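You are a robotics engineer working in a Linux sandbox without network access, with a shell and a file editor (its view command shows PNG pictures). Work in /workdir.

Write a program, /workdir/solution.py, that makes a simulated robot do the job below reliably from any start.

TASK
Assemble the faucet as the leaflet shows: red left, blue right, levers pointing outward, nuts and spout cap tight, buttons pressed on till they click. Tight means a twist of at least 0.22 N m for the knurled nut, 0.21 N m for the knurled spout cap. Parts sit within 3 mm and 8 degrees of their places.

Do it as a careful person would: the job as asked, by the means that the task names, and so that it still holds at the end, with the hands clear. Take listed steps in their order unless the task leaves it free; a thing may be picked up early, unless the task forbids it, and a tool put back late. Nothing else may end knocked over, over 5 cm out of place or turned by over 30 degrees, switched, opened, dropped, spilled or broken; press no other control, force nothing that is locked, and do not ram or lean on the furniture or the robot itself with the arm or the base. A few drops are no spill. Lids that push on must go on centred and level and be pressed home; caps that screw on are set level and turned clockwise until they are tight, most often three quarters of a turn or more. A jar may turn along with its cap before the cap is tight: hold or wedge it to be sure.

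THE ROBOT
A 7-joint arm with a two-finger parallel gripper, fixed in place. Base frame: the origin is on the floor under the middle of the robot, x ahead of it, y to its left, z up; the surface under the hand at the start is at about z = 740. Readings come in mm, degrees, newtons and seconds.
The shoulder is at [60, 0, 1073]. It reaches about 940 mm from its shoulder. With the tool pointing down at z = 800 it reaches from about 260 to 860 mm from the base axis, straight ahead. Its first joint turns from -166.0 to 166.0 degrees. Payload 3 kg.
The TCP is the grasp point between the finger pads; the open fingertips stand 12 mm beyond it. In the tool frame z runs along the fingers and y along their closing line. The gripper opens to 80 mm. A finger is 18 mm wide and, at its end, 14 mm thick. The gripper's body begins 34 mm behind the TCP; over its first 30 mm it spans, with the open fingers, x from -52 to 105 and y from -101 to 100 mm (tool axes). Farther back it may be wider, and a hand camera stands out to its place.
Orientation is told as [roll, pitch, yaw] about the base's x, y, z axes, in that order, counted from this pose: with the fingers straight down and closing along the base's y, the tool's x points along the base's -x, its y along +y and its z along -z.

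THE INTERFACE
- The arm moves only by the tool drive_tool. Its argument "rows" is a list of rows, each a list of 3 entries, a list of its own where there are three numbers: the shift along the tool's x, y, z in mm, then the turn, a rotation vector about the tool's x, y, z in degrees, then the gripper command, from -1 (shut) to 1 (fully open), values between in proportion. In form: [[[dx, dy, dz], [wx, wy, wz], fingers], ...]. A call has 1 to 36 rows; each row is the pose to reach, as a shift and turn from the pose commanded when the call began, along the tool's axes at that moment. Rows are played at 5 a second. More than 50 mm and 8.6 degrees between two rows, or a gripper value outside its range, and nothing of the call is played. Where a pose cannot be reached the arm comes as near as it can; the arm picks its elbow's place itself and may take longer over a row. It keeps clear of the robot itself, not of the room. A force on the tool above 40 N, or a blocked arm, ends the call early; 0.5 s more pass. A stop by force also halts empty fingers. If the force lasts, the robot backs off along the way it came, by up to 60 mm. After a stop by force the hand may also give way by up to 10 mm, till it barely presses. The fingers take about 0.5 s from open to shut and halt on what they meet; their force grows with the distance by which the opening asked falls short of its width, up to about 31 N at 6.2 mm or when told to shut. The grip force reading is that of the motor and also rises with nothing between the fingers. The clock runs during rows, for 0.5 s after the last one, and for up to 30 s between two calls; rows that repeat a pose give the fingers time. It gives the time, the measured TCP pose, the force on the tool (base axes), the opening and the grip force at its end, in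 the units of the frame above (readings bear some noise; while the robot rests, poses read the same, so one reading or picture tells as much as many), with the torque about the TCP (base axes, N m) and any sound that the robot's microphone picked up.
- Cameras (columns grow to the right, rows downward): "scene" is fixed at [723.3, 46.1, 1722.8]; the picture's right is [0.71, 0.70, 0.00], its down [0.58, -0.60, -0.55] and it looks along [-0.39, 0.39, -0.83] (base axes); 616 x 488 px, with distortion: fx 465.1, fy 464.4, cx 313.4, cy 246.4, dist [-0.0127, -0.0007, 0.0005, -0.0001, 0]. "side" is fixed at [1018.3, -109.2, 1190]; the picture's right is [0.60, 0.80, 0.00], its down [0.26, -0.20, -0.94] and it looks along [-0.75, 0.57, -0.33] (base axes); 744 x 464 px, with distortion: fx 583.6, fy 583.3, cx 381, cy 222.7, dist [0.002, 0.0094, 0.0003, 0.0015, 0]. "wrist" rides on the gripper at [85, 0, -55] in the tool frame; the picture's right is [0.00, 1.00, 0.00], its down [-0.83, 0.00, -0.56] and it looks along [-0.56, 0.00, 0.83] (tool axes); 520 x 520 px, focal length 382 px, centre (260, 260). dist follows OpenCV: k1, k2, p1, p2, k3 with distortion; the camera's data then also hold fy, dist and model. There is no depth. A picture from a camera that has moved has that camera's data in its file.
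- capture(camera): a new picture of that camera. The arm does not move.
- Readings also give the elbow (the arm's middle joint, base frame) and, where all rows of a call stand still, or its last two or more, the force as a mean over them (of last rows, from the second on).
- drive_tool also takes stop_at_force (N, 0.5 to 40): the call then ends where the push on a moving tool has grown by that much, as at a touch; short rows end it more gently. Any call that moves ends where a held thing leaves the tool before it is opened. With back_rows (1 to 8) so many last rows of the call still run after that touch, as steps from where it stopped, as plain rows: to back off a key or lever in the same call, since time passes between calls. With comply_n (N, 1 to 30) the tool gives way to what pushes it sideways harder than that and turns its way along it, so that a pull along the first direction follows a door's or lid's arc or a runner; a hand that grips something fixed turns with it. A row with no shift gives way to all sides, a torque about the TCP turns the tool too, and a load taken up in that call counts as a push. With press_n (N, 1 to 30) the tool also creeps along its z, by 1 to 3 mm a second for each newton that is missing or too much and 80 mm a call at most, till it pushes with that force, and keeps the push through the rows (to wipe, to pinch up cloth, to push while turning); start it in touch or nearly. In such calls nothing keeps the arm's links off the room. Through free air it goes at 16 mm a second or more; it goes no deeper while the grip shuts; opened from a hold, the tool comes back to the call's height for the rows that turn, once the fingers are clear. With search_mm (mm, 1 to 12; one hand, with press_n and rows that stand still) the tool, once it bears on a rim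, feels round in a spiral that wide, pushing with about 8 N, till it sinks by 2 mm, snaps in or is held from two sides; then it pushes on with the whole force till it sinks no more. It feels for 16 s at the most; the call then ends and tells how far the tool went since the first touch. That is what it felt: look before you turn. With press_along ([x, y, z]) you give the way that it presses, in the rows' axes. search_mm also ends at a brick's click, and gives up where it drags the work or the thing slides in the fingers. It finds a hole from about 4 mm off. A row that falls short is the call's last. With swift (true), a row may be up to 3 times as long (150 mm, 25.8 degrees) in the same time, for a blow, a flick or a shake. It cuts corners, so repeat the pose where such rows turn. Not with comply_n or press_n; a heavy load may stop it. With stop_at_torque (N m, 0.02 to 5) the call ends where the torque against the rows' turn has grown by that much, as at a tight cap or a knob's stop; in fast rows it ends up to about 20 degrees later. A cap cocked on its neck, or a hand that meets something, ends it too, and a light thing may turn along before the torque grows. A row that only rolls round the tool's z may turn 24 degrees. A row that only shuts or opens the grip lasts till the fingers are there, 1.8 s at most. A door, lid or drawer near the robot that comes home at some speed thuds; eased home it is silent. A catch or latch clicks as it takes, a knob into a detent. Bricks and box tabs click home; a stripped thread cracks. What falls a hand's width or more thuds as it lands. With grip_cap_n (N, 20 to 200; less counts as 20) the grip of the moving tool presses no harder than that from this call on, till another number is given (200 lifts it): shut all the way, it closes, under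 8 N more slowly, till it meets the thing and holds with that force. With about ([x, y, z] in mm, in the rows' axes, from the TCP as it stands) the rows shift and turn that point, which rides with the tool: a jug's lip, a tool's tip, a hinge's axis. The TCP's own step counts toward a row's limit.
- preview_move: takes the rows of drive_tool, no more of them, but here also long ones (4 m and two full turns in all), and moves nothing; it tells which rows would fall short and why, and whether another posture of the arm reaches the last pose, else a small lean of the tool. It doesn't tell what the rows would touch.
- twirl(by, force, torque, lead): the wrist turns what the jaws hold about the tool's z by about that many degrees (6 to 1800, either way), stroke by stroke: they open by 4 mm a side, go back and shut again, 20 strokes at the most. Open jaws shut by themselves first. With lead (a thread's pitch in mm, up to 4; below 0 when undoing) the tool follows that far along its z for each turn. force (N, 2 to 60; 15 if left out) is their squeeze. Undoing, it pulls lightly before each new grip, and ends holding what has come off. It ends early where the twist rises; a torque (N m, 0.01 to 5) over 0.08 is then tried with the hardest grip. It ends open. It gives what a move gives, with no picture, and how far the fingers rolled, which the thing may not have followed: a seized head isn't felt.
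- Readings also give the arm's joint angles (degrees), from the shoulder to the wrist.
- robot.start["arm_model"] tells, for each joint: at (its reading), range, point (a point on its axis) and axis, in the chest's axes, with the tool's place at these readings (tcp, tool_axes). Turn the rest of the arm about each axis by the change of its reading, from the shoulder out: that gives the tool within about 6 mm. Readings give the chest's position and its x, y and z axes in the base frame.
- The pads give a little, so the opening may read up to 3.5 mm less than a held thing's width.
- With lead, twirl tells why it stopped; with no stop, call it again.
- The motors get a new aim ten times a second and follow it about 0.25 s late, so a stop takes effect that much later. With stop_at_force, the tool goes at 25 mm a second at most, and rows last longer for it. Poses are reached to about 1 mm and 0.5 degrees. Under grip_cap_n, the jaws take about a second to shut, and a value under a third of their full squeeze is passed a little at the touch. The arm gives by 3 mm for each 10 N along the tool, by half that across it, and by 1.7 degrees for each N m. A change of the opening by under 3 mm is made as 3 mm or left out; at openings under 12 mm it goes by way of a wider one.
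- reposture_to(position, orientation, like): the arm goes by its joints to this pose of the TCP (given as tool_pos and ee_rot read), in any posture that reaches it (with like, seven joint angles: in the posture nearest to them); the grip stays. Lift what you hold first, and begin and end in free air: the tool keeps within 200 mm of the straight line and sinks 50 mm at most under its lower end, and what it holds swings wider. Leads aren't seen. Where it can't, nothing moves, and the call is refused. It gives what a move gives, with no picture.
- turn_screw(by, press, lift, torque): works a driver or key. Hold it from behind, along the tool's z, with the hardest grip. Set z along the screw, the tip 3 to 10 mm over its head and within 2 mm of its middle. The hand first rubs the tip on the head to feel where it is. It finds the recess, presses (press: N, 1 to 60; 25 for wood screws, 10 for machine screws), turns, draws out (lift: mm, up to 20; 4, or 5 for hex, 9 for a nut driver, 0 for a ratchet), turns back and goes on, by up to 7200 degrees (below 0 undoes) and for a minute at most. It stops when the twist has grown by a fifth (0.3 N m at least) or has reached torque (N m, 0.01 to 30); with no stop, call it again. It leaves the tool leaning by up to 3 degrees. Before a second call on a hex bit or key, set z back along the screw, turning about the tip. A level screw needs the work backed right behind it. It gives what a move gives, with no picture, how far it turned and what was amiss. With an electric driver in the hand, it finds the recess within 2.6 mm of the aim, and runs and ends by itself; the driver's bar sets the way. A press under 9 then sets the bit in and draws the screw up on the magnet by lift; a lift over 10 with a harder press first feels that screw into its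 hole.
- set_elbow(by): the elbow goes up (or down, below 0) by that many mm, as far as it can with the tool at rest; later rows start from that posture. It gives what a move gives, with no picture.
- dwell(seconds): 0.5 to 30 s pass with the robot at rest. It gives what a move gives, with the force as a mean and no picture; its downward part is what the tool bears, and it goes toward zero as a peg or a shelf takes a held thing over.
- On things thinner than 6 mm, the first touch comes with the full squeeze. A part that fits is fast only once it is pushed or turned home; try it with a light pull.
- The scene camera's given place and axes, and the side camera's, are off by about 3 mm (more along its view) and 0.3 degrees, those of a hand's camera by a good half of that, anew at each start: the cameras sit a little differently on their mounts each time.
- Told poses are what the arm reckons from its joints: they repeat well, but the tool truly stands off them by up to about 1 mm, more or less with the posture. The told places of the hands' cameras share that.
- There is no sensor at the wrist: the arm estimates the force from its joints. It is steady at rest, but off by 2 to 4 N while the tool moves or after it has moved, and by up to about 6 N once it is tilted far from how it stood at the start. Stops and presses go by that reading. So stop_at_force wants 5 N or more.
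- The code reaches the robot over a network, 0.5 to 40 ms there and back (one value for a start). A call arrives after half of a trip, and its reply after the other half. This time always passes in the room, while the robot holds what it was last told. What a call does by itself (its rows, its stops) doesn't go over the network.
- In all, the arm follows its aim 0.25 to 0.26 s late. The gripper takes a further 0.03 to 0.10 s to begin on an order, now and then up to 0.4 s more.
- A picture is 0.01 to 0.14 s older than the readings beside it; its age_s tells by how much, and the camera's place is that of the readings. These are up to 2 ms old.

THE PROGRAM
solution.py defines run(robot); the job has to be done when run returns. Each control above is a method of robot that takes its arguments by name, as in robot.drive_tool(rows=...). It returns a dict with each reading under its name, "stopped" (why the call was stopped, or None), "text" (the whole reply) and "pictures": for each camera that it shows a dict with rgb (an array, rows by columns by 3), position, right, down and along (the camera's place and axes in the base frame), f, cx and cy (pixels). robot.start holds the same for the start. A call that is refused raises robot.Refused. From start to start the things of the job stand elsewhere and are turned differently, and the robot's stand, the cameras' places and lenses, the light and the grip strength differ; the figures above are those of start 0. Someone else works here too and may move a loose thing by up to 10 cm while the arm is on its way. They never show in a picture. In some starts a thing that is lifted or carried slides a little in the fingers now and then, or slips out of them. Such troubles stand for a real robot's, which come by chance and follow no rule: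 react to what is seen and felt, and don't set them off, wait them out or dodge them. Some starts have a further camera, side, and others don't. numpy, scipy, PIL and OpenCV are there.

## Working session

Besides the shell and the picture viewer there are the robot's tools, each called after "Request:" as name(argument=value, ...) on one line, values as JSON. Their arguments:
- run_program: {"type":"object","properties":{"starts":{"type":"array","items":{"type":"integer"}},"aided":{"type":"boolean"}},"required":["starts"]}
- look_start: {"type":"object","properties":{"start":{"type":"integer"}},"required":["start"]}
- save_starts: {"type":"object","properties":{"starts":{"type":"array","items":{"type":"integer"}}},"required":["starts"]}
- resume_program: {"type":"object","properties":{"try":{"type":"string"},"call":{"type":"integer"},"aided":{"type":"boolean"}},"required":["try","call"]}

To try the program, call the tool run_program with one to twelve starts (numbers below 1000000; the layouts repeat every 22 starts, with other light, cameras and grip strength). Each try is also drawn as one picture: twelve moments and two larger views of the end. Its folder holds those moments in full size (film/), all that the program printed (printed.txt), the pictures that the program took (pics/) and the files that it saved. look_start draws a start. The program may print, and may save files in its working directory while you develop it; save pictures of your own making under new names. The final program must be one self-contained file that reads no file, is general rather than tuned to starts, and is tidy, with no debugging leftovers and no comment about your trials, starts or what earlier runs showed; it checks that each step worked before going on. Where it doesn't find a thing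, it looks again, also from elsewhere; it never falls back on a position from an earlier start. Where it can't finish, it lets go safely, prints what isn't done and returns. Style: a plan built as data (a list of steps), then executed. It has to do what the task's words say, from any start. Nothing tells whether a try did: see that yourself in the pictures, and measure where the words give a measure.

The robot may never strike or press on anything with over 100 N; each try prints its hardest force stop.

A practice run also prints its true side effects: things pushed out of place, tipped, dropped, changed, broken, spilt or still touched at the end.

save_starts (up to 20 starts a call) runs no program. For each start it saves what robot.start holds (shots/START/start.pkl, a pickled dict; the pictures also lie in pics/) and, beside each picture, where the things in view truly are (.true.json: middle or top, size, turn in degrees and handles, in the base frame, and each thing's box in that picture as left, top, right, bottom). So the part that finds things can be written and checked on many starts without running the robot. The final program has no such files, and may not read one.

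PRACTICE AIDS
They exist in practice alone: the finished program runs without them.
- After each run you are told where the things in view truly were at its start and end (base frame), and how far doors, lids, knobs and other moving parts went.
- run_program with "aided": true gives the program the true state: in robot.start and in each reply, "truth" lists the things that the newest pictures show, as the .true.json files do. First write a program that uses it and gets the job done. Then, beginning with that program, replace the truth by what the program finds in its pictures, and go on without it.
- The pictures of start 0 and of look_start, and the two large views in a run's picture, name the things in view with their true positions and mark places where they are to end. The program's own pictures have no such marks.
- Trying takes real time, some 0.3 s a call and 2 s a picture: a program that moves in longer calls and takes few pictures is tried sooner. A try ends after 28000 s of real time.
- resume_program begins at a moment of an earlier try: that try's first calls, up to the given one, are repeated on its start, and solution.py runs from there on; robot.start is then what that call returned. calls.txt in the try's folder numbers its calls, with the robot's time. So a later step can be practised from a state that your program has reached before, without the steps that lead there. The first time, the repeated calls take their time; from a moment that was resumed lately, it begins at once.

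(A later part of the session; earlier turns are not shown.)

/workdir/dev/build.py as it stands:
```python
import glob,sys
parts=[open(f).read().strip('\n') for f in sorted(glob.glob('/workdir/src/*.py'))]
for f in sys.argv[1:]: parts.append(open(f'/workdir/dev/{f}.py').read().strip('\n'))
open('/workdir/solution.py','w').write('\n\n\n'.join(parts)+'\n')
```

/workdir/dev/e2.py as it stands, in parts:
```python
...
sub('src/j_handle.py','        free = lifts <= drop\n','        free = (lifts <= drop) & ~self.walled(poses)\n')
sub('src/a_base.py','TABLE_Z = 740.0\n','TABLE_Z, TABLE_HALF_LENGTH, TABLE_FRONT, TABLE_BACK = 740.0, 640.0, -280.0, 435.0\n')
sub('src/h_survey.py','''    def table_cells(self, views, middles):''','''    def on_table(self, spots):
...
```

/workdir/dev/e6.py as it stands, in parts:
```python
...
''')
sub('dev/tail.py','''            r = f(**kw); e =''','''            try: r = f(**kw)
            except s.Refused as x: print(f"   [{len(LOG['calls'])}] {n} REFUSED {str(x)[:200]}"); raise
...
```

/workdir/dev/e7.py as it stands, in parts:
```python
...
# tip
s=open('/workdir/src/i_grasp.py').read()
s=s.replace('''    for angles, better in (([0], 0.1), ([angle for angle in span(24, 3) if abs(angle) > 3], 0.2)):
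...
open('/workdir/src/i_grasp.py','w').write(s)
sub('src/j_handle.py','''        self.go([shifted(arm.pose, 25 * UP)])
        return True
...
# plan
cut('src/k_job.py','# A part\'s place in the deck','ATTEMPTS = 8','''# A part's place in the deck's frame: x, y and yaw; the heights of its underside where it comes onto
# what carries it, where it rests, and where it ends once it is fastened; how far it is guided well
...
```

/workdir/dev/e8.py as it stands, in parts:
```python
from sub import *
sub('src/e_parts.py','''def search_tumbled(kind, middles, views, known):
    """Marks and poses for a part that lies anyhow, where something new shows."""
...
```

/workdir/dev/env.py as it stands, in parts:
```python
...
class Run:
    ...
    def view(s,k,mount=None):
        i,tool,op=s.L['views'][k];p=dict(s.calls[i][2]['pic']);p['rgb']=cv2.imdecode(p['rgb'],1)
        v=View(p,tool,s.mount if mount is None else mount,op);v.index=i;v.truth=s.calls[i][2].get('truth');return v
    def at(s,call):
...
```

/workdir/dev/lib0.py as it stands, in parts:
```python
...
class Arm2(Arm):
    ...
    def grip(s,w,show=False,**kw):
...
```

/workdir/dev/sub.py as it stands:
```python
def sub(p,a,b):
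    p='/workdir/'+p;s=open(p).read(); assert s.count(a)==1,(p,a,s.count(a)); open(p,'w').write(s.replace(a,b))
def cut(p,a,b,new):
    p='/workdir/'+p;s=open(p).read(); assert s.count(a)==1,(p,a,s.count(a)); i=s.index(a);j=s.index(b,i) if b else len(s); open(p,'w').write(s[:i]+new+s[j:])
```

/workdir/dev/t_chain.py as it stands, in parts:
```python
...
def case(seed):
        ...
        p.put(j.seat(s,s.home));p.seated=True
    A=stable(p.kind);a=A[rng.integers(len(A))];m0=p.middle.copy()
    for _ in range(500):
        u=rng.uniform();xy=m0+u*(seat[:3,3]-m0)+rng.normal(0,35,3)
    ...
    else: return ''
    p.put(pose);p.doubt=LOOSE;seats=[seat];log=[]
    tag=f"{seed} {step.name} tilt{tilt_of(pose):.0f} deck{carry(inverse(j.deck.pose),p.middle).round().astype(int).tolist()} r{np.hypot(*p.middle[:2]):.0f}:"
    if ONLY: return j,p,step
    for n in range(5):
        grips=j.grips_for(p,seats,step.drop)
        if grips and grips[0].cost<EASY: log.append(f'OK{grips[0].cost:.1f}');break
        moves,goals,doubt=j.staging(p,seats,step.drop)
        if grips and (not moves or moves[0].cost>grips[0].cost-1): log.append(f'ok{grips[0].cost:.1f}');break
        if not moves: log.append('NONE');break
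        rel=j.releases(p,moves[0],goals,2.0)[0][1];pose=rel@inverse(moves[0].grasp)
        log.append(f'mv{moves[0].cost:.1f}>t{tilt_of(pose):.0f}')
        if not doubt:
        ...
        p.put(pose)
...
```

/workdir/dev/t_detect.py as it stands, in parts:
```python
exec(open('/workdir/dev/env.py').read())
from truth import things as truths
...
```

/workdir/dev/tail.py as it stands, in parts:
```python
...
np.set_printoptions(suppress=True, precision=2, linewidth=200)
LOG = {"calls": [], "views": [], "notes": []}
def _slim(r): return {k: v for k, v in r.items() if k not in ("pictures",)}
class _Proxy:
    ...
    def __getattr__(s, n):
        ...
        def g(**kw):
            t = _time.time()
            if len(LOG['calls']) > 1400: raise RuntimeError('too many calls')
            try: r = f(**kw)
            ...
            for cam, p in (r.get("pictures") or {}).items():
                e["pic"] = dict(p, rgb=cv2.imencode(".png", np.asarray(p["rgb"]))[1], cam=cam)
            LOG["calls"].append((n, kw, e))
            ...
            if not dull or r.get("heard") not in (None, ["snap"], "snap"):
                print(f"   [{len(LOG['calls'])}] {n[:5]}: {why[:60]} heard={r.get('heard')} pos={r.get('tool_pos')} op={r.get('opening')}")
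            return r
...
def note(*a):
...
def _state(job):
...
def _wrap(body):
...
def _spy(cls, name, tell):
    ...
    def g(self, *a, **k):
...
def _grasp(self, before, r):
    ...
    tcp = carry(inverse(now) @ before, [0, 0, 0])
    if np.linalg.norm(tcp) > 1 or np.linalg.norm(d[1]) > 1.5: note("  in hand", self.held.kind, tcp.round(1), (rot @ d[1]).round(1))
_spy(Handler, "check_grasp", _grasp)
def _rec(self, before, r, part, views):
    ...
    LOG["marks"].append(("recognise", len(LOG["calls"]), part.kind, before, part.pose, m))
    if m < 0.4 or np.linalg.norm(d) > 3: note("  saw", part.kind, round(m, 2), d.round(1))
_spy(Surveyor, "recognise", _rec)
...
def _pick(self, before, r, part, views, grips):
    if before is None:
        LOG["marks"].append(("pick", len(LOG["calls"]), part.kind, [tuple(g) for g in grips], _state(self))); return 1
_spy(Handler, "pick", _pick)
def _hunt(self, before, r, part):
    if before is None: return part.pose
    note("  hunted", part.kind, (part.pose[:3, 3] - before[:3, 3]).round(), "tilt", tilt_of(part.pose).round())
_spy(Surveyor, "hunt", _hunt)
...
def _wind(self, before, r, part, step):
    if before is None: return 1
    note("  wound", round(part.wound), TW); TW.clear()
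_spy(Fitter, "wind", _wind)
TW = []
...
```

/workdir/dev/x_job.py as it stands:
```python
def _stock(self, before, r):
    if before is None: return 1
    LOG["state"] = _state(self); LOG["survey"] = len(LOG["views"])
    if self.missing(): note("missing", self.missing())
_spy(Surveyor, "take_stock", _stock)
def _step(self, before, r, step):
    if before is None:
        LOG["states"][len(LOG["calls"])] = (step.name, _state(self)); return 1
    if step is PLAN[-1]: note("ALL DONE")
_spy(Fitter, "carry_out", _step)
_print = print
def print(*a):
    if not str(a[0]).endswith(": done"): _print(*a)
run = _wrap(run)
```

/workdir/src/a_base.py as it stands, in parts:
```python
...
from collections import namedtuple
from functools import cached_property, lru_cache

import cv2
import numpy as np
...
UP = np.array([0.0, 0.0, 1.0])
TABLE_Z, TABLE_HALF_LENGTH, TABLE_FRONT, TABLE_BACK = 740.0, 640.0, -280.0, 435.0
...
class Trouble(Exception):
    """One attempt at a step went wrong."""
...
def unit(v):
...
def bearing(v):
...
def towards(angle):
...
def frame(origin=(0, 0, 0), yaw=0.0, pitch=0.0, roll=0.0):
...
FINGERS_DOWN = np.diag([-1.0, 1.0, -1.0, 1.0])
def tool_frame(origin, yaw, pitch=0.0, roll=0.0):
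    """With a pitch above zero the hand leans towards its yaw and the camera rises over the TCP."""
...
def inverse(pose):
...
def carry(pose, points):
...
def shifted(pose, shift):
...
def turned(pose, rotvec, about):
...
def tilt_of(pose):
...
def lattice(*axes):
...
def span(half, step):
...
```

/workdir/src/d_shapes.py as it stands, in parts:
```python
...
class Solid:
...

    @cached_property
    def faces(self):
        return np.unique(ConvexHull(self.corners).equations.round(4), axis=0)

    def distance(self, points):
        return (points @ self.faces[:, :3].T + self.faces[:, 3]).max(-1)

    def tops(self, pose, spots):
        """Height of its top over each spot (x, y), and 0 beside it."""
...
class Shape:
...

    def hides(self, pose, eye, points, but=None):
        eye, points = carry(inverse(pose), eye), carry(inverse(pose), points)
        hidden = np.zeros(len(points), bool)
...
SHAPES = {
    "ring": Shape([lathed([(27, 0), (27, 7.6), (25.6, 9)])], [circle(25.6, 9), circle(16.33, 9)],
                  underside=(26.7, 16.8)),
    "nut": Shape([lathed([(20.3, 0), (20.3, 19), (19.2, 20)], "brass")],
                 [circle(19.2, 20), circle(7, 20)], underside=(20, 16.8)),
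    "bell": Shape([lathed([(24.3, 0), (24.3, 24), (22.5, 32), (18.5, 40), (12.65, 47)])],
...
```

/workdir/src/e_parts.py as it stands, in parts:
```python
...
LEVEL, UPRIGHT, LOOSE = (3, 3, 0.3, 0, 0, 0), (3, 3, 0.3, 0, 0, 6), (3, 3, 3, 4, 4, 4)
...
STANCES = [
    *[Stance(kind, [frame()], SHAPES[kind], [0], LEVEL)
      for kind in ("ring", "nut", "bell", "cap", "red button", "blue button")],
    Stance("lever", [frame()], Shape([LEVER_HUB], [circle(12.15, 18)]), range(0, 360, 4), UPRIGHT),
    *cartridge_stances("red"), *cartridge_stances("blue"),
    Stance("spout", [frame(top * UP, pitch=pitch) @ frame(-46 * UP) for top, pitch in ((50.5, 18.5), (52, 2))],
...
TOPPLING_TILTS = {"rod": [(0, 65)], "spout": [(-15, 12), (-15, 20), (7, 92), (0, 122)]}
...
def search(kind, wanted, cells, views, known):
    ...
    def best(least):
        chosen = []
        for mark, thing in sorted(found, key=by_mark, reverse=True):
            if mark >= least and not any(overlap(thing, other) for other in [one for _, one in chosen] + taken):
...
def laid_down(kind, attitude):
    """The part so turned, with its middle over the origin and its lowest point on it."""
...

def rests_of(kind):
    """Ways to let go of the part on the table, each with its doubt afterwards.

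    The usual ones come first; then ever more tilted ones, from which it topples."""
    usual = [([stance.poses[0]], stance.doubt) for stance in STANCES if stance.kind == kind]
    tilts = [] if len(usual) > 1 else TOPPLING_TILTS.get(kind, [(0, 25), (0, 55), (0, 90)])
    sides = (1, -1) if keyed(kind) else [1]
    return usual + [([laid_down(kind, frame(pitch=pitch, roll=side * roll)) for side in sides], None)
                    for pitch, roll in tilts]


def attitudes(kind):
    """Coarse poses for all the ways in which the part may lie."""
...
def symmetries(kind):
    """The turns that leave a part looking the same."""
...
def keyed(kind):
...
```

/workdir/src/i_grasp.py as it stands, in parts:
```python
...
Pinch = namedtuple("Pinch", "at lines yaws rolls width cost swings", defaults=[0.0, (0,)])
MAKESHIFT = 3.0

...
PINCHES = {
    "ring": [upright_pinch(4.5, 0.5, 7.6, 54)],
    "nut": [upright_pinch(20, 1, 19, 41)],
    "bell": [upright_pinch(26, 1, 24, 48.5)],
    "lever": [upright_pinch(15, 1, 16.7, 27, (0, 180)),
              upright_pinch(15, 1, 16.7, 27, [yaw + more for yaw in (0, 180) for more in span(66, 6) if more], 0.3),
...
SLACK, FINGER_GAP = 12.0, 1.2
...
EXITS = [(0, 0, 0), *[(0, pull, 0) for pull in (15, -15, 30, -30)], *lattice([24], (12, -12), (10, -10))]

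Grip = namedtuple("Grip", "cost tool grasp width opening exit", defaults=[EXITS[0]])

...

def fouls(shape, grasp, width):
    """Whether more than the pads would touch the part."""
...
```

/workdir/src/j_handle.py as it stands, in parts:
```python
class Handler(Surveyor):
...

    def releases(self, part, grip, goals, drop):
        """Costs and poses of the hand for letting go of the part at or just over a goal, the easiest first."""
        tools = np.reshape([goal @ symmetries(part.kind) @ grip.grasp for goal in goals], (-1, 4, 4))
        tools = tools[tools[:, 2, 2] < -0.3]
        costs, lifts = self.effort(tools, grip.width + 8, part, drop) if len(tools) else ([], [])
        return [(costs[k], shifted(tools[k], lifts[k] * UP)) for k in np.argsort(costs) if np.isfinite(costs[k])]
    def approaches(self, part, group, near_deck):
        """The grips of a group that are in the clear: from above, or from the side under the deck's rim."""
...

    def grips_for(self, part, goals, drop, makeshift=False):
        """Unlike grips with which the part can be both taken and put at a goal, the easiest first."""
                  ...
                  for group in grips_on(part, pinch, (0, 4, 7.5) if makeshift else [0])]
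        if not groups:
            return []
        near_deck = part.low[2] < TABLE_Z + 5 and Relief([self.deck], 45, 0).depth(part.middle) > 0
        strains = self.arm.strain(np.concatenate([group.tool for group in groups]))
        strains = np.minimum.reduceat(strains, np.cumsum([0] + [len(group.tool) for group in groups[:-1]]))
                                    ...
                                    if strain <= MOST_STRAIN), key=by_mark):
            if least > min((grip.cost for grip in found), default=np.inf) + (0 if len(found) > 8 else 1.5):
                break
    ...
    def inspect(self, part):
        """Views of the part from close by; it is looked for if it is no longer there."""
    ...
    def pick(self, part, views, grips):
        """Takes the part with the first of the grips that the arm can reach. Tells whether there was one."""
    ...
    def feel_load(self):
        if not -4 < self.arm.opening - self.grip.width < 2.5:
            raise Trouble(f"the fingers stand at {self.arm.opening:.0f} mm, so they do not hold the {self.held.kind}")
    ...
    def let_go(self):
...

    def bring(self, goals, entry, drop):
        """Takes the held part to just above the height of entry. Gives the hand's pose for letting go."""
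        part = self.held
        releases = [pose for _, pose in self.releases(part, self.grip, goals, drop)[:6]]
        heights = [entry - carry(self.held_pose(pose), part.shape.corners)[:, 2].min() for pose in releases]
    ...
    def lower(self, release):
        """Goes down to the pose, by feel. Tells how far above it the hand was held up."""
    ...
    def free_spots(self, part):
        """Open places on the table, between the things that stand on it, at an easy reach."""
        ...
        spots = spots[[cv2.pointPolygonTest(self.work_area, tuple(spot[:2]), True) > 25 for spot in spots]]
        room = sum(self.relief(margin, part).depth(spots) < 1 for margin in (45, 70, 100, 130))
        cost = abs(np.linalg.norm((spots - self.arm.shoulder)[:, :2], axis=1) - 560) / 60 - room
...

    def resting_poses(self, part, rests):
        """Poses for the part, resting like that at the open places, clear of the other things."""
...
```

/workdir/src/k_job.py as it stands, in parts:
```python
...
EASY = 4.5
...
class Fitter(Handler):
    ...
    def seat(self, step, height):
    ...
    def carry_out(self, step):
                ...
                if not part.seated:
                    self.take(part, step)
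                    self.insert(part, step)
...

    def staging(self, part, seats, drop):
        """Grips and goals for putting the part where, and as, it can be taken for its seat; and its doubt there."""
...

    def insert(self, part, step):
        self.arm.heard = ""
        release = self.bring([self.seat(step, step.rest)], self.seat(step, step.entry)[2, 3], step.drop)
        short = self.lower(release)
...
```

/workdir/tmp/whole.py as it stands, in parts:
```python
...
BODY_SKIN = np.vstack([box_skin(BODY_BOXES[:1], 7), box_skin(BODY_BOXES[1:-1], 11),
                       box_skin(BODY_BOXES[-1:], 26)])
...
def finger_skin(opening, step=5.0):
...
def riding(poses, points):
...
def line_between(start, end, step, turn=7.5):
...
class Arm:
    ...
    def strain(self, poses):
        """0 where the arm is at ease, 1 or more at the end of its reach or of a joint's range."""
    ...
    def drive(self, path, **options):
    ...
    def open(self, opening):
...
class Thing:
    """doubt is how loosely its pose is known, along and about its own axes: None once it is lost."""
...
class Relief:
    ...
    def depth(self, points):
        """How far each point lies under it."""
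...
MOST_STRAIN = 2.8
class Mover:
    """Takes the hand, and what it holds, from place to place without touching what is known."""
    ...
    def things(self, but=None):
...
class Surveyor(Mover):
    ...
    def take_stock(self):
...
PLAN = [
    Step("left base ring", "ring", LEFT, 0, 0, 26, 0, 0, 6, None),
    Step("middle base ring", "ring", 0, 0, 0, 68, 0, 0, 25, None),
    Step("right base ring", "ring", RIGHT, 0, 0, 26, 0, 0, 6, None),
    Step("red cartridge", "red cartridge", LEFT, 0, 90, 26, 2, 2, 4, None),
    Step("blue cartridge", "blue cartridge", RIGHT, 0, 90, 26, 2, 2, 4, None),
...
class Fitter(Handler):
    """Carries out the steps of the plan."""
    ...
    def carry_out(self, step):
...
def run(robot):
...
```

```bash
cd /workdir/dev; cp -r ../src ../tmp/src_before_rough; cat > q.py <<'E'
from sub import *
sub('src/d_shapes.py','''    def hides(self, pose, eye, points, but=None):
''','''    @cached_property
    def filling(self):
        """Points all through it."""
        points = lattice(*[np.arange(low, high, 1.5) for low, high in zip(self.corners.min(0), self.corners.max(0))])
        return points[np.any([solid.distance(points) < 0.5 for solid in self.solids], 0)]

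    def hides(self, pose, eye, points, but=None):
''')
cut('src/e_parts.py','def rests_of(kind):','def attitudes(','''def rests_of(kind):
    """Ways to let go of the part on the table, each with its doubt afterwards.

    The usual ones come first; then ever more tilted ones, from which it topples."""
    usual = [([stance.poses[0]], stance.doubt) for stance in STANCES if stance.kind == kind]
    tilts = [] if len(usual) > 1 else TOPPLING_TILTS.get(kind, [(0, roll) for roll in (25, 50, 80, 92, 106)])
    sides = (1, -1) if keyed(kind) else [1]
    return usual + [([laid_down(kind, frame(pitch=pitch, roll=side * roll)) for side in sides], None)
                    for pitch, roll in tilts]


''')
cut('src/i_grasp.py','Grip = namedtuple','def fouls(','''# Where a part is to be put: a cost, its poses there, how far it may fall into them, and its doubt afterwards.
Aim = namedtuple("Aim", "cost goals drop doubt", defaults=[None])

# The hand's pose at the part and in the part's frame; the width between the pads, how much less they may
# read, and how far they open; the way out; and the aim that it serves.
Grip = namedtuple("Grip", "cost tool grasp width play opening exit aim", defaults=[EXITS[0], None])


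def pinch_grips(kind, pose, pinch, raises):
    """Ways to take a part at this pose over a floor at 0, in groups that hold it alike."""
    at = np.array([pinch.at[0], 0, pinch.at[1]])
    ends = np.insert(np.array(pinch.lines, float), 1, 0, axis=2)
    lines, lengths = np.linspace(ends[:, 0], ends[:, 1], 20), np.linalg.norm(ends[:, 1] - ends[:, 0], axis=1)
    for yaw, pitch, roll, swing in lattice(pinch.yaws, range(-180, 180, 5), pinch.rolls, pinch.swings):
        grasp = turned(tool_frame(at, yaw, pitch), roll * unit(ends[0, 1] - ends[0, 0]), ends[0, 0])
        poses = turned(pose, swing * UP, carry(pose, at)) @ symmetries(kind)
        ups = (poses @ grasp)[:, 2, :3]
        usable = (ups[:, 2] < -0.38) & (abs(ups[:, 1]) < min(abs(ups[:, 1]).min() + 0.06, 0.45))
        while usable.any():
            alike = usable & (np.linalg.norm(ups - ups[usable.argmax()], axis=1) < 0.06)
            usable &= ~alike
            tool, opening = poses[alike][0] @ grasp, min(pinch.width + SLACK + abs(swing) / 2, 80)
            lift = max(FINGER_GAP - carry(tool, finger_skin(opening))[:, 2].min(), 0)
            for aside, higher in lattice((0, -3.5, 3.5, -6.5, 6.5), raises):
                shift = (lift + higher) * UP + aside * unit(np.cross(tool[:3, 1], UP))
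                moved = grasp @ frame((shift - (shift @ tool[:3, 1]) * tool[:3, 1]) @ tool[:3, :3])
                x, _, z = np.moveaxis(carry(inverse(moved), lines), -1, 0)
                touch = (np.mean((abs(x) < 8.5) & (z > -7) & (z < 11.7), 0) * lengths).min()
                if touch >= 3.4:
                    cost = (tilt_of(tool @ FINGERS_DOWN) / 70 + 2 * abs(tool[2, 1]) + abs(swing) / 40
                            + (aside / 5) ** 2 + higher / 8 + 2 / touch)
                    yield Grip(pinch.cost + cost, poses[alike] @ moved, moved, pinch.width, 4, opening)


def rough_grips(kind, pose):
    """Ways to take it anyhow, which serve to get it out of a tight spot."""
    points = carry(pose, SHAPES[kind].filling)
    reach = 7 if SHAPES[kind].radius < 35 else 35
    for yaw, lean, ahead in lattice(range(0, 360, 15), (-20, 0, 20, 40), span(reach, 7)):
        tool = tool_frame(points.mean(0) + ahead * towards(yaw), yaw, lean)
        tool = shifted(tool, max(FINGER_GAP - carry(tool, finger_skin(0))[:, 2].min(), 0) * UP)
        x, y, z = carry(inverse(tool), points).T
        bands = [y[(abs(x) < 8 + more) & (abs(z - 2.5) < 9 + more)] for more in (0, 4)]
        if len(bands[0]) > 20 and np.ptp(bands[1]) < 66:
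            touched, width = map(np.ptp, bands)
            tool = tool @ frame((0, (bands[1].min() + bands[1].max()) / 2, 0))
            yield Grip(ROUGH + (width - touched) / 2 + abs(ahead) / 10 + abs(lean) / 70, tool[None],
                       inverse(pose) @ tool, width + 1, width - 1.5, width + SLACK)


@lru_cache(maxsize=6)
def grips_at(kind, height, pitch, roll, makeshift):
    pose = frame(height * UP, 0, pitch, roll)
    groups = [group for pinch in PINCHES[kind] if makeshift or pinch.cost < MAKESHIFT
              for group in pinch_grips(kind, pose, pinch, (0, 4, 7.5) if makeshift else [0])]
    groups += rough_grips(kind, pose) if makeshift else []
    return [group._replace(tool=inverse(pose) @ group.tool) for group in groups]


def grips_on(part, makeshift):
    """Ways to take the part as it lies, in groups that hold it alike."""
    x, y, z, height = part.pose[2]
    lie = height - max(part.low[2], TABLE_Z), -np.degrees(np.arcsin(np.clip(x, -1, 1))), bearing((z, y))
    return [group._replace(tool=part.pose @ group.tool) for group in grips_at(part.kind, *np.round(lie, 2), makeshift)]


''')
sub('src/i_grasp.py','MAKESHIFT = 3.0','MAKESHIFT, ROUGH = 3.0, 8.0')
cut('src/j_handle.py','    def releases(','        tools = tools[tools','''    def releases(self, part, grip, aim):
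        """Costs and poses of the hand for letting go of the part at or just over a goal, the easiest first."""
        tools = np.reshape([goal @ symmetries(part.kind) @ grip.grasp for goal in aim.goals], (-1, 4, 4))
''')
sub('src/j_handle.py','grip.width + 8, part, drop) if len','grip.width + 8, part, aim.drop) if len')
cut('src/j_handle.py','    def grips_for(','        if not groups:','''    def grips_for(self, part, aims, makeshift=False):
        """Unlike grips with which the part can be both taken and put at one of the aims, the easiest first."""
        groups = grips_on(part, makeshift)
''')
cut('src/j_handle.py','''            if least > min(''','        chosen = []\n        for grip in sorted','''            most = min((grip.cost for grip in found), default=np.inf) + (0 if len(found) > 8 else 1.5)
            if least + aims[0].cost > most:
                break
            grips = list(self.approaches(part, group, near_deck))
            if grips and not (fouls(part.shape, group.grasp, group.width) or
                              fouls(part.shape, inverse(part.pose) @ group.tool[0], group.opening - 6)):
                served = ((aim, cost) for aim in aims if least + aim.cost <= most
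                          for cost, _ in self.releases(part, group, aim))
                for aim, cost in islice(served, 1):
                    found += [grip._replace(cost=grip.cost + aim.cost + cost, aim=aim) for grip in grips]
''')
sub('src/a_base.py','from functools import cached_property, lru_cache\n','from functools import cached_property, lru_cache\nfrom itertools import islice\n')
sub('src/j_handle.py','if not -4 < self.arm.opening','if not -self.grip.play < self.arm.opening')
sub('src/j_handle.py','''    def bring(self, goals, entry, drop):''','''    def bring(self, aim, entry):''')
sub('src/j_handle.py','self.releases(part, self.grip, goals, drop)[:6]','self.releases(part, self.grip, aim)[:6]')
cut('src/j_handle.py','''        room = sum(self.relief(margin''','    def resting_poses','''        hulls = [cv2.convexHull(carry(thing.pose, thing.shape.corners)[:, :2].astype(np.float32))
                 for thing in self.things(part)]
        room = np.array([min(-cv2.pointPolygonTest(hull, tuple(spot[:2]), True) for hull in hulls) for spot in spots])
        cost = abs(np.linalg.norm((spots - self.arm.shoulder)[:, :2], axis=1) - 560) / 60 - np.minimum(room, 130) / 28
        chosen = []
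        for k in np.argsort(cost):
            if room[k] > 45 and len(chosen) < 3 and all(np.linalg.norm(spots[k] - spot) > 80 for spot in chosen):
                chosen.append(spots[k])
        return chosen

''')
cut('src/j_handle.py','    def resting_poses',None,'''    def resting_aims(self, part):
        """Aims at the open places: for the usual rests, for those from which it topples, and for lying as it does."""
        rests = rests_of(part.kind) + [([laid_down(part.kind, shifted(part.pose, -part.pose[:3, 3]))], LOOSE)]
        spots, relief, aims = self.free_spots(part), self.relief(15, part, 0), []
        for rank, (poses, doubt) in enumerate(rests):
            yaws = range(0, 360, 45) if keyed(part.kind) or tilt_of(poses[0]) > 5 else [0]
            goals = [frame(spot, yaw) @ pose for spot in spots for yaw in yaws for pose in poses]
            goals = [goal for goal in goals if relief.depth(carry(goal, part.shape.corners)).max() < 0]
            aims += [Aim(4 * rank, goals[:16 * len(poses)], 2.0 if doubt else 15.0, doubt)] * bool(goals)
        return aims

    def put_down(self, aim):
        part = self.held
        below = np.vstack([carry(goal, part.shape.corners) for goal in aim.goals]) * [1, 1, 0]
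        self.lower(self.bring(aim, self.relief(0).depth(below).max()))
        self.let_go()
        part.doubt = aim.doubt

    def set_aside(self):
        """Puts the held part at an open place, or else back where it came from."""
        aims = [aim for aim in self.resting_aims(self.held) if self.releases(self.held, self.grip, aim)]
        self.put_down(aims[0] if aims else Aim(0, [self.held.pose], 2.0))
''')
cut('src/k_job.py','    def staging(','    def insert(','''    def staging(self, part, seat):
        """Aims for putting the part where, and as, it is easier to take for its seat."""
        aims = []
        for aim in self.resting_aims(part):
            if aim.doubt:
                easy = (goal for goal in aim.goals
                        if any(grip.cost < EASY - 1 for grip in self.grips_for(Thing(part.kind, goal), [seat])))
                aims.append(aim._replace(goals=list(islice(easy, 6)) or aim.goals))
            elif tilt_of(aim.goals[0]) < tilt_of(part.pose) - 20:
                aims.append(aim)
        return aims

    def take(self, part, seat):
        """Picks the part up for its seat. Where no grip serves for both, it is first put elsewhere."""
        for _ in range(5):
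            views = self.inspect(part)
            grips = self.grips_for(part, [seat])
            if self.pick(part, views, [grip for grip in grips if grip.cost < EASY]):
                return
            moves = self.grips_for(part, self.staging(part, seat), makeshift=True)
            if grips and (not moves or moves[0].cost > grips[0].cost - 1) and self.pick(part, views, grips):
                return
            if not self.pick(part, views, moves):
                break
            self.put_down(self.grip.aim)
        raise Trouble(f"there is no way to take the {part.kind}")

''')
sub('src/k_job.py','self.take(part, step)','self.take(part, Aim(0, [self.seat(step, step.rest)], step.drop))')
sub('src/k_job.py','self.bring([self.seat(step, step.rest)], self.seat(step, step.entry)[2, 3], step.drop)','self.bring(self.grip.aim, self.seat(step, step.entry)[2, 3])')
sub('src/j_handle.py','        if not groups:\n','        if not (groups and aims):\n')
sub('dev/t_chain.py','seats=[seat];','seats=Aim(0,[seat],step.drop);')
sub('dev/t_chain.py','j.grips_for(p,seats,step.drop)','j.grips_for(p,[seats])')
sub('dev/t_chain.py','moves,goals,doubt=j.staging(p,seats,step.drop)','moves=j.grips_for(p,j.staging(p,seats),True)')
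sub('dev/t_chain.py','rel=j.releases(p,moves[0],goals,2.0)[0][1]','doubt=moves[0].aim.doubt;rel=j.releases(p,moves[0],moves[0].aim)[0][1]')
sub('dev/t_chain.py',"f'mv{moves[0].cost:.1f}>","f'{\"mv\" if moves[0].play==4 else \"ROUGH\"}{moves[0].cost-moves[0].aim.cost:.1f}>")
sub('dev/t_chain.py',"'NP',4","'NP',2")
E
python3 q.py; OMP_NUM_THREADS=1 timeout 560 python3 t_chain.py 0 90 > ../tmp/chain.txt; wc -l ../tmp/chain.txt; grep -v ": OK" ../tmp/chain.txt | sort -k2
```

```text
44 ../tmp/chain.txt
21 blue cartridge tilt91 deck[200, -100, -61] r602: mv2.5>t91 OK2.3 (12s)
27 left base ring tilt90 deck[-117, -84, -45] r521: ROUGH11.7>t50>12 OK0.7 (9s)
1 left bell cover tilt180 deck[-140, 35, 24] r650: mv2.3>t80>90 OK4.0 (27s)
43 left bell cover tilt180 deck[-71, 58, 24] r649: mv3.6>t50>90 OK3.1 (28s)
25 left bell cover tilt90 deck[-196, 80, -48] r762: mv1.9>t25>0 OK1.0 (7s)
12 left lever tilt90 deck[-162, -91, -58] r618: ROUGH12.8>t50>90 mv3.9>t25>0 OK0.8 (21s)
36 left nut tilt180 deck[-131, -80, -62] r554: mv3.9>t92>90 ok4.8 (36s)
24 left nut tilt180 deck[-200, -44, -62] r617: mv1.4>t92>90 OK1.4 (23s)
39 lift rod tilt86 deck[207, 53, -67] r726: ROUGH15.9>t87 OK1.9 (6s)
7 lift rod tilt86 deck[214, -27, -67] r533: mv3.4>t86 OK0.9 (4s)
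42 middle base ring tilt12 deck[-42, 15, 10] r647: mv1.7>t0 OK1.4 (4s)
35 middle base ring tilt180 deck[2, 106, -68] r701: mv4.4>t92>90 OK2.6 (11s)
22 red button tilt180 deck[9, -194, -66] r428: mv2.4>t92>90 OK3.1 (22s)
10 red button tilt90 deck[157, -124, -62] r438: ROUGH9.4>t50>90 ok5.3 (17s)
17 red button tilt90 deck[186, -214, -62] r497: ok7.6 (10s)
38 red cartridge tilt91 deck[97, -131, -62] r592: ok5.1 (37s)
16 right bell cover tilt180 deck[-183, 118, -48] r810: mv5.3>t92>90 OK1.4 (21s)
19 right bell cover tilt180 deck[70, -77, -48] r578: mv6.9>t80>90 OK1.6 (28s)
4 right lever tilt0 deck[15, 120, -63] r758: mv4.3>t0 OK0.9 (18s)
8 right lever tilt90 deck[69, -43, 14] r591: mv7.3>t25>0 OK0.7 (6s)
9 right nut tilt90 deck[-259, -31, -52] r571: ok4.7 (4s)
18 spout cap tilt180 deck[116, -44, 10] r559: mv4.8>t50>90 OK3.3 (23s)
33 spout cap tilt180 deck[146, -75, -62] r483: mv4.3>t92>90 OK3.0 (29s)
20 spout cap tilt180 deck[198, -219, -62] r485: mv1.4>t92>90 OK3.9 (28s)
32 spout cap tilt180 deck[50, 11, 10] r543: mv3.9>t180 mv1.3>t92>90 OK3.2 (46s)
15 spout cap tilt90 deck[61, -81, -57] r532: ROUGH14.8>t90 OK1.8 (3s)
13 spout cap tilt90 deck[96, -74, -57] r552: ROUGH13.2>t90 OK3.0 (5s)
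0 spout tilt18 deck[202, -50, -44] r662: mv4.9>t19 OK1.3 (22s)
26 spout tilt92 deck[296, 126, -55] r840: mv4.4>t19>2 OK1.1 (21s)
2 spout tilt92 deck[362, -89, -55] r679: mv4.1>t19>2 OK2.1 (44s)
3 spout tilt92 deck[429, 26, -55] r755: mv5.3>t19>2 OK2.0 (31s)
```

```bash
cd /workdir/dev; cat > q.py <<'E'
import faulthandler;faulthandler.dump_traceback_later(60,exit=True)
import t_chain
print(t_chain.case(44))
print('MB',__import__("resource").getrusage(0).ru_maxrss // 1024)
E
OMP_NUM_THREADS=1 python3 q.py 2>&1 | tail -12; dmesg 2>/dev/null | tail -3
```

```text
Thread 0x00007f67a6359780 (most recent call first):
  File "/workdir/tmp/whole.py", line 1042 in <genexpr>
  File "/workdir/tmp/whole.py", line 1042 in depth
  File "/workdir/tmp/whole.py", line 1098 in rise
  File "/workdir/tmp/whole.py", line 1535 in <genexpr>
  File "/workdir/tmp/whole.py", line 1535 in effort
  File "/workdir/tmp/whole.py", line 1553 in approaches
  File "/workdir/tmp/whole.py", line 1580 in grips_for
  File "/workdir/tmp/whole.py", line 1819 in <genexpr>
  File "/workdir/tmp/whole.py", line 1820 in staging
  File "/workdir/dev/t_chain.py", line 37 in case
  File "/workdir/dev/q.py", line 3 in <module>
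```

```bash
cd /workdir/dev; cat > q.py <<'E'
from sub import *
sub('src/j_handle.py','def grips_for(self, part, aims, makeshift=False):','def grips_for(self, part, aims, makeshift=False, most=np.inf):')
sub('src/j_handle.py','''            most = min((grip.cost for grip in found), default=np.inf) + (0 if len(found) > 8 else 1.5)
''','''            most = min([most, *(grip.cost + (0 if len(found) > 8 else 1.5) for grip in found)])
''')
sub('src/k_job.py','''                easy = (goal for goal in aim.goals
                        if any(grip.cost < EASY - 1 for grip in self.grips_for(Thing(part.kind, goal), [seat])))
''','''                easy = (goal for goal in aim.goals if any(
                    grip.cost < EASY - 1 for grip in self.grips_for(Thing(part.kind, goal), [seat], most=EASY - 1)))
''')
E
python3 q.py; cat > q.py <<'E'
import t_chain,cProfile,pstats
cProfile.run("print(t_chain.case(44))",'/workdir/tmp/prof')
pstats.Stats('/workdir/tmp/prof').sort_stats('cumtime').print_stats(14)
E
OMP_NUM_THREADS=1 timeout 500 python3 q.py | grep -v "^$" | cut -c1-140
```

```text
44 right lever tilt180 deck[-303, 102, -63] r641: mv3.6>t92>90 mv4.0>t25>0 OK0.9 (330s)
Sat Dec 26 02:44:28 2026    /workdir/tmp/prof
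         344715621 function calls (344715492 primitive calls) in 329.999 seconds
   Ordered by: cumulative time
   List reduced from 380 to 14 due to restriction <14>
   ncalls  tottime  percall  cumtime  percall filename:lineno(function)
      2/1    0.000    0.000  330.010  330.010 {built-in method builtins.exec}
        1    0.000    0.000  330.010  330.010 <string>:1(<module>)
        1    0.016    0.016  330.009  330.009 /workdir/dev/t_chain.py:13(case)
       51    0.906    0.018  329.724    6.465 /workdir/tmp/whole.py:1566(grips_for)
   144281    1.778    0.000  250.064    0.002 /workdir/tmp/whole.py:1546(approaches)
        2    0.000    0.000  213.394  106.697 /workdir/tmp/whole.py:1813(staging)
       16    0.073    0.005  213.320   13.333 /workdir/tmp/whole.py:1818(<genexpr>)
   436473   41.134    0.000  181.143    0.000 /workdir/tmp/whole.py:175(posture_for)
    59966    1.429    0.000  170.588    0.003 /workdir/tmp/whole.py:1527(effort)
   263564    2.966    0.000  169.609    0.001 /workdir/tmp/whole.py:1093(rise)
   323530   17.849    0.000  152.592    0.000 /workdir/tmp/whole.py:234(link_points)
    57401    0.219    0.000   73.138    0.001 {built-in method builtins.sum}
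   172203    0.251    0.000   72.919    0.000 /workdir/tmp/whole.py:1535(<genexpr>)
  5674149   11.202    0.000   58.853    0.000 /workdir/tmp/whole.py:180(square_to)
```

```bash
cd /workdir/dev; cat > q.py <<'E'
from sub import *
sub('src/j_handle.py','makeshift=False, most=np.inf):','makeshift=False, tries=None):')
cut('src/j_handle.py','''        strains = self.arm.strain(np.concatenate''','''            if least + aims[0].cost''','''        tools = np.concatenate([group.tool for group in groups])
        blocked = self.relief(3, part).depth(riding(tools, BODY_SKIN[::9])).max(1) > -2
        strains = np.minimum.reduceat(np.where(blocked, np.inf, self.arm.strain(tools)),
                                      np.cumsum([0] + [len(group.tool) for group in groups[:-1]]))
        found = []
        for least, group in sorted(((group.cost + 3 * strain, group) for group, strain in zip(groups, strains)
                                    if strain <= MOST_STRAIN), key=by_mark)[:tries]:
            most = min((grip.cost for grip in found), default=np.inf) + (0 if len(found) > 8 else 1.5)
''')
sub('src/k_job.py','[seat], most=EASY - 1)','[seat], tries=120)')
E
python3 q.py; OMP_NUM_THREADS=1 timeout 570 python3 t_chain.py 44 200 > ../tmp/chain.txt; wc -l ../tmp/chain.txt; grep -v ": OK" ../tmp/chain.txt | sort -k2
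```

```text
108 ../tmp/chain.txt
126 blue cartridge tilt91 deck[-12, -141, -60] r554: mv4.6>t0 OK0.3 (13s)
54 blue cartridge tilt91 deck[116, -64, -60] r482: ROUGH13.0>t91 OK3.0 (8s)
101 blue cartridge tilt91 deck[133, -89, -61] r553: ROUGH12.6>t91 OK3.2 (8s)
105 blue cartridge tilt91 deck[165, 102, -61] r751: ROUGH9.4>t91 OK2.5 (10s)
149 blue cartridge tilt91 deck[189, 113, -60] r771: mv3.4>t91 OK2.9 (10s)
144 blue cartridge tilt91 deck[243, -156, -61] r579: ok4.9 (11s)
81 left base ring tilt180 deck[-126, -153, -68] r434: mv3.1>t92>90 OK2.7 (12s)
49 left base ring tilt180 deck[-97, -80, -68] r521: mv4.6>t92>90 OK1.7 (11s)
69 left base ring tilt90 deck[-135, 36, 27] r701: ROUGH13.9>t25>12 OK0.9 (8s)
123 left base ring tilt90 deck[2, -88, -45] r511: ok6.9 (8s)
133 left bell cover tilt118 deck[-160, 138, -48] r755: ROUGH8.4>t50>90 OK3.8 (9s)
64 left bell cover tilt118 deck[-183, 77, -48] r720: mv1.8>t25>0 OK0.8 (11s)
137 left bell cover tilt118 deck[-283, 160, -48] r805: ok6.3 (10s)
46 left bell cover tilt118 deck[-99, -118, -48] r524: mv1.5>t80>90 OK4.4 (11s)
135 left bell cover tilt180 deck[-173, 71, -48] r747: mv9.5>t80>90 OK2.4 (35s)
145 left bell cover tilt180 deck[-257, -113, -48] r498: mv1.8>t80>90 OK2.9 (23s)
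68 left bell cover tilt180 deck[-31, -150, -48] r488: mv3.1>t80>90 OK1.8 (24s)
58 left bell cover tilt90 deck[-111, -96, -48] r535: mv3.5>t50>90 OK1.7 (6s)
150 left bell cover tilt90 deck[-113, 55, 24] r652: mv0.5>t25>0 OK1.0 (7s)
88 left bell cover tilt90 deck[-122, 44, 24] r594: ROUGH10.0>t25>0 OK1.1 (9s)
127 left bell cover tilt90 deck[-157, 132, -48] r710: mv1.0>t25>0 OK1.0 (5s)
75 left lever tilt180 deck[-151, 7, 9] r589: mv6.5>t80>90 mv5.5>t25>0 OK1.0 (62s)
84 left lever tilt90 deck[-147, -100, -58] r507: mv6.9>t50>90 mv3.9>t25>0 OK0.8 (12s)
140 left lever tilt90 deck[-163, 87, -58] r735: mv4.5>t50>90 mv5.7>t25>0 OK1.0 (16s)
138 left lever tilt90 deck[-207, -57, -58] r566: ROUGH11.9>t50>90 mv4.6>t25>0 OK0.9 (13s)
90 left lever tilt90 deck[-213, -49, -58] r615: mv6.9>t25>0 OK0.8 (7s)
87 left lever tilt90 deck[-213, 66, -58] r654: mv4.0>t25>0 OK0.8 (6s)
115 left lever tilt90 deck[-222, -35, -58] r602: mv3.9>t25>0 OK0.9 (8s)
70 left lever tilt90 deck[-53, 38, 14] r672: mv4.2>t50>90 mv4.1>t25>0 OK0.5 (6s)
141 left nut tilt90 deck[-138, -82, -52] r500: ROUGH12.6>t25>0 OK0.8 (3s)
56 left nut tilt90 deck[-211, -52, -52] r670: ROUGH9.6>t25>0 OK0.7 (5s)
86 lift rod tilt86 deck[-6, 71, 5] r704: ROUGH12.1>t86 OK3.3 (6s)
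66 lift rod tilt86 deck[154, 0, 5] r670: ROUGH12.7>t86 OK2.2 (6s)
72 lift rod tilt86 deck[175, 46, -67] r660: mv2.1>t86 OK1.3 (5s)
136 lift rod tilt86 deck[192, -12, -67] r672: NONE (11s)
99 lift rod tilt86 deck[226, 34, -67] r613: mv3.2>t86 OK2.7 (3s)
93 lift rod tilt86 deck[61, 13, 5] r604: NONE (5s)
71 lift rod tilt86 deck[93, -2, 5] r593: NONE (5s)
79 middle base ring tilt12 deck[-52, 119, -62] r708: ROUGH9.3>t12 OK1.7 (6s)
48 middle base ring tilt180 deck[-294, -177, -68] r510: mv1.1>t92>90 OK3.1 (12s)
47 middle base ring tilt90 deck[-17, -140, -45] r503: ROUGH13.5>t25>12 OK1.8 (6s)
107 middle base ring tilt90 deck[-223, 56, -45] r694: ROUGH10.9>t25>12 OK1.7 (8s)
91 red button tilt180 deck[-7, 50, 6] r690: mv4.3>t80>90 OK4.1 (18s)
83 red button tilt180 deck[162, -224, -66] r474: mv2.1>t92>90 OK3.4 (23s)
67 red button tilt180 deck[187, -128, -66] r475: mv2.3>t92>90 OK2.8 (20s)
53 red button tilt180 deck[9, -60, -66] r533: mv8.4>t92>90 OK4.3 (14s)
59 red button tilt90 deck[-17, -116, -62] r478: ROUGH15.0>t25>0 OK0.5 (6s)
100 red button tilt90 deck[-42, -6, 10] r681: mv2.3>t50>90 ok5.2 (16s)
50 red button tilt90 deck[56, -91, -62] r501: ROUGH14.9>t50>90 OK4.2 (6s)
134 red button tilt90 deck[66, -89, -62] r559: ROUGH14.6>t25>0 OK0.5 (7s)
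116 red cartridge tilt91 deck[23, 109, -60] r697: NONE (11s)
60 right base ring tilt180 deck[38, -234, -68] r476: mv1.1>t92>90 mv1.6>t25>12 OK0.9 (21s)
114 right base ring tilt90 deck[-398, -94, -45] r633: ok5.0 (10s)
76 right bell cover tilt118 deck[-20, -42, 24] r488: mv2.3>t50>90 OK4.2 (7s)
109 right bell cover tilt180 deck[-275, 45, -48] r641: mv1.7>t80>90 OK1.5 (26s)
129 right bell cover tilt180 deck[100, -96, -48] r570: mv4.2>t80>90 OK1.6 (24s)
104 right lever tilt0 deck[-151, 91, -63] r781: mv6.5>t0 OK0.9 (11s)
85 right lever tilt180 deck[-161, -139, -63] r493: mv4.3>t92>90 mv4.0>t25>0 OK0.7 (60s)
44 right lever tilt180 deck[-303, 102, -63] r641: mv3.6>t92>90 mv4.0>t25>0 OK0.9 (103s)
128 right lever tilt90 deck[-177, 0, -58] r612: ROUGH13.7>t90 mv3.9>t25>0 OK1.0 (13s)
151 right lever tilt90 deck[-275, -108, -58] r547: mv3.9>t25>0 OK0.7 (8s)
130 right lever tilt90 deck[-435, -130, -58] r629: mv4.0>t25>0 OK0.8 (8s)
78 right lever tilt90 deck[19, -90, -58] r595: ROUGH12.5>t50>90 mv4.0>t25>0 OK0.3 (11s)
102 right nut tilt180 deck[-207, -24, -62] r625: mv1.5>t92>90 OK0.8 (24s)
61 right nut tilt180 deck[-335, 44, -62] r648: mv2.3>t80>90 OK1.1 (21s)
139 right nut tilt180 deck[69, -73, -62] r459: mv9.7>t92>90 OK0.6 (19s)
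62 right nut tilt90 deck[-127, 53, 20] r652: mv4.1>t25>0 OK0.8 (3s)
119 right nut tilt90 deck[-41, -28, 20] r556: mv1.9>t25>0 OK0.9 (3s)
125 right nut tilt90 deck[-65, -21, 20] r566: ROUGH11.5>t50>90 OK3.8 (3s)
131 right nut tilt90 deck[-67, -94, -52] r500: ROUGH13.5>t50>90 OK2.5 (4s)
63 right nut tilt90 deck[59, -44, 20] r606: mv9.8>t50>90 OK1.2 (4s)
95 right nut tilt90 deck[64, 77, -52] r609: mv3.5>t90 OK0.7 (3s)
143 spout cap tilt180 deck[247, -80, -62] r517: mv2.2>t92>90 OK0.8 (24s)
146 spout cap tilt90 deck[156, -108, -57] r550: mv3.2>t50>90 OK1.2 (6s)
124 spout cap tilt90 deck[49, -81, -57] r551: NONE (2s)
122 spout tilt2 deck[130, -46, 30] r650: mv2.6>t18 OK1.2 (12s)
132 spout tilt92 deck[155, -85, -55] r605: mv6.5>t92 mv5.4>t19>2 OK2.0 (49s)
73 spout tilt92 deck[67, -22, 17] r510: ROUGH14.0>t92 mv4.7>t19>2 OK1.1 (43s)
```

```bash
cd /workdir/dev; df -h /workdir | tail -1; cat > q.py <<'E'
from sub import *
sub('dev/tail.py','''e["pic"] = dict(p, rgb=cv2.imencode(".png", np.asarray(p["rgb"]))[1], cam=cam)''','''e["pic"] = dict(p, rgb=None, cam=cam); cv2.imwrite(f"v{len(LOG['calls'])}.png", np.asarray(p["rgb"]))''')
sub('dev/tail.py',"> 1400: raise","> CAP: raise")
sub('dev/tail.py','LOG = {"calls"','CAP = 1600\nLOG = {"calls"')
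sub('dev/env.py',"p['rgb']=cv2.imdecode(p['rgb'],1)\n","p['rgb']=cv2.imread(f'{s.dir}/v{i}.png') if p['rgb'] is None else cv2.imdecode(p['rgb'],1)\n")
sub('dev/tail.py','[tuple(g) for g in grips]','[tuple(g._replace(aim=tuple(g.aim))) for g in grips]')
sub('dev/tail.py','if m < 0.4 or np.linalg.norm(d) > 3: note(','if LOUD and (m < 0.4 or np.linalg.norm(d) > 3): note(')
sub('dev/tail.py','CAP = 1600','CAP, LOUD = 1600, False')
sub('dev/tail.py','if np.linalg.norm(tcp) > 1 or np.linalg.norm(d[1]) > 1.5: note','if np.linalg.norm(tcp) > 4 or np.linalg.norm(d[1]) > 5: note')
sub('dev/tail.py','''    note("  wound", round(part.wound), TW); TW.clear()''','''    if not 1080 < part.wound < 1135: note("  wound", round(part.wound), TW)
    TW.clear()''')
sub('dev/tail.py','''print(f"   [{len(LOG['calls'])}] {n[:5]}: {why[:60]} heard={r.get('heard')} pos={r.get('tool_pos')} op={r.get('opening')}")''','''print(f" [{len(LOG['calls'])}] {why.split(':', 1)[-1][:32]} {r.get('heard') or ''}")''')
sub('dev/tail.py','''    note("  hunted", part.kind, (part.pose[:3, 3] - before[:3, 3]).round(), "tilt", tilt_of(part.pose).round())''','''    truth = [o for c in LOG["calls"][-6:] for o in c[2].get("truth") or [] if part.kind in o["name"]]
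    o = min(truth, key=lambda o: np.linalg.norm(part.middle - o["centre"])) if truth else None
    bad = o and (np.linalg.norm(part.middle - o["centre"]) > 4 or abs(o["tilt"] - tilt_of(part.pose)) > 6) and f"TRUE {np.linalg.norm(part.middle - o['centre']):.0f}mm t{o['tilt']}"
    note("found", *carry(inverse(self.deck.pose), part.middle).round().astype(int), f"t{tilt_of(part.pose):.0f}", bad or "")''')
open('/workdir/dev/tail.py','a').write('''
def _put(self, before, r, aim):
    if before is None: note("put", "ROUGH" * (self.grip.play != 4), f"t{tilt_of(aim.goals[0]):.0f}"); return 1
_spy(Handler, "put_down", _put)
_print = print
def print(*a):
    s = " ".join(map(str, a))
    if not s.endswith(": done") and "DROP" not in s.split(":")[-1][:6]: _print(s.replace("the arm was stopped on its way: ", "")[:110 if "Traceback" not in s else None])
''')
sub('dev/x_job.py','''_print = print
def print(*a):
    if not str(a[0]).endswith(": done"): _print(*a)
''','')
E
python3 q.py; cat > x_stress.py <<'E'
CAP, ATTEMPTS = 3200, 5
_go = Mover.go
def _dropping_go(self, way, step=45.0):
    if getattr(self, "armed", False) and self.held and len(way) > 5:
        self.armed = False
        cut = int(np.clip(len(way) * self.rng.uniform(0.3, 1.0), 2, len(way) - 2))
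        _go(self, way[:cut], step)
        self.arm.fingers = 1.0
        self.arm.drive(line_between(self.arm.pose, way[cut], 36)[:2] or [self.arm.pose])
        note("DROPPED", self.held.kind, *carry(inverse(self.deck.pose), self.arm.pose[:3, 3]).round().astype(int))
        raise Trouble("DROP")
    return _go(self, way, step)
Mover.go = _dropping_go
_insert = Fitter.insert
def _armed_insert(self, part, step):
    self.armed, self.todo = self.todo, False
    try: _insert(self, part, step)
    finally: self.armed = False
Fitter.insert = _armed_insert
def body(robot):
    j = Fitter(robot); j.take_stock(); LOG["state"] = _state(j)
    j.rng = np.random.default_rng(int(abs(j.deck.pose[0, 3]) * 1000)); failed = []
    for step in PLAN:
        j.todo = j.rng.uniform() < 0.6
        LOG["states"][len(LOG["calls"])] = (step.name, _state(j))
        try: j.carry_out(step)
        except Trouble as e:
            note("FAILED", step.name); failed.append(step.name)
            if len(failed) > 2: break
    note("END", failed)
run = _wrap(body)
E
cd ..; python3 dev/build.py tail x_stress
```

```text
/dev/vda        252G  5.8G   76G   8% /
```

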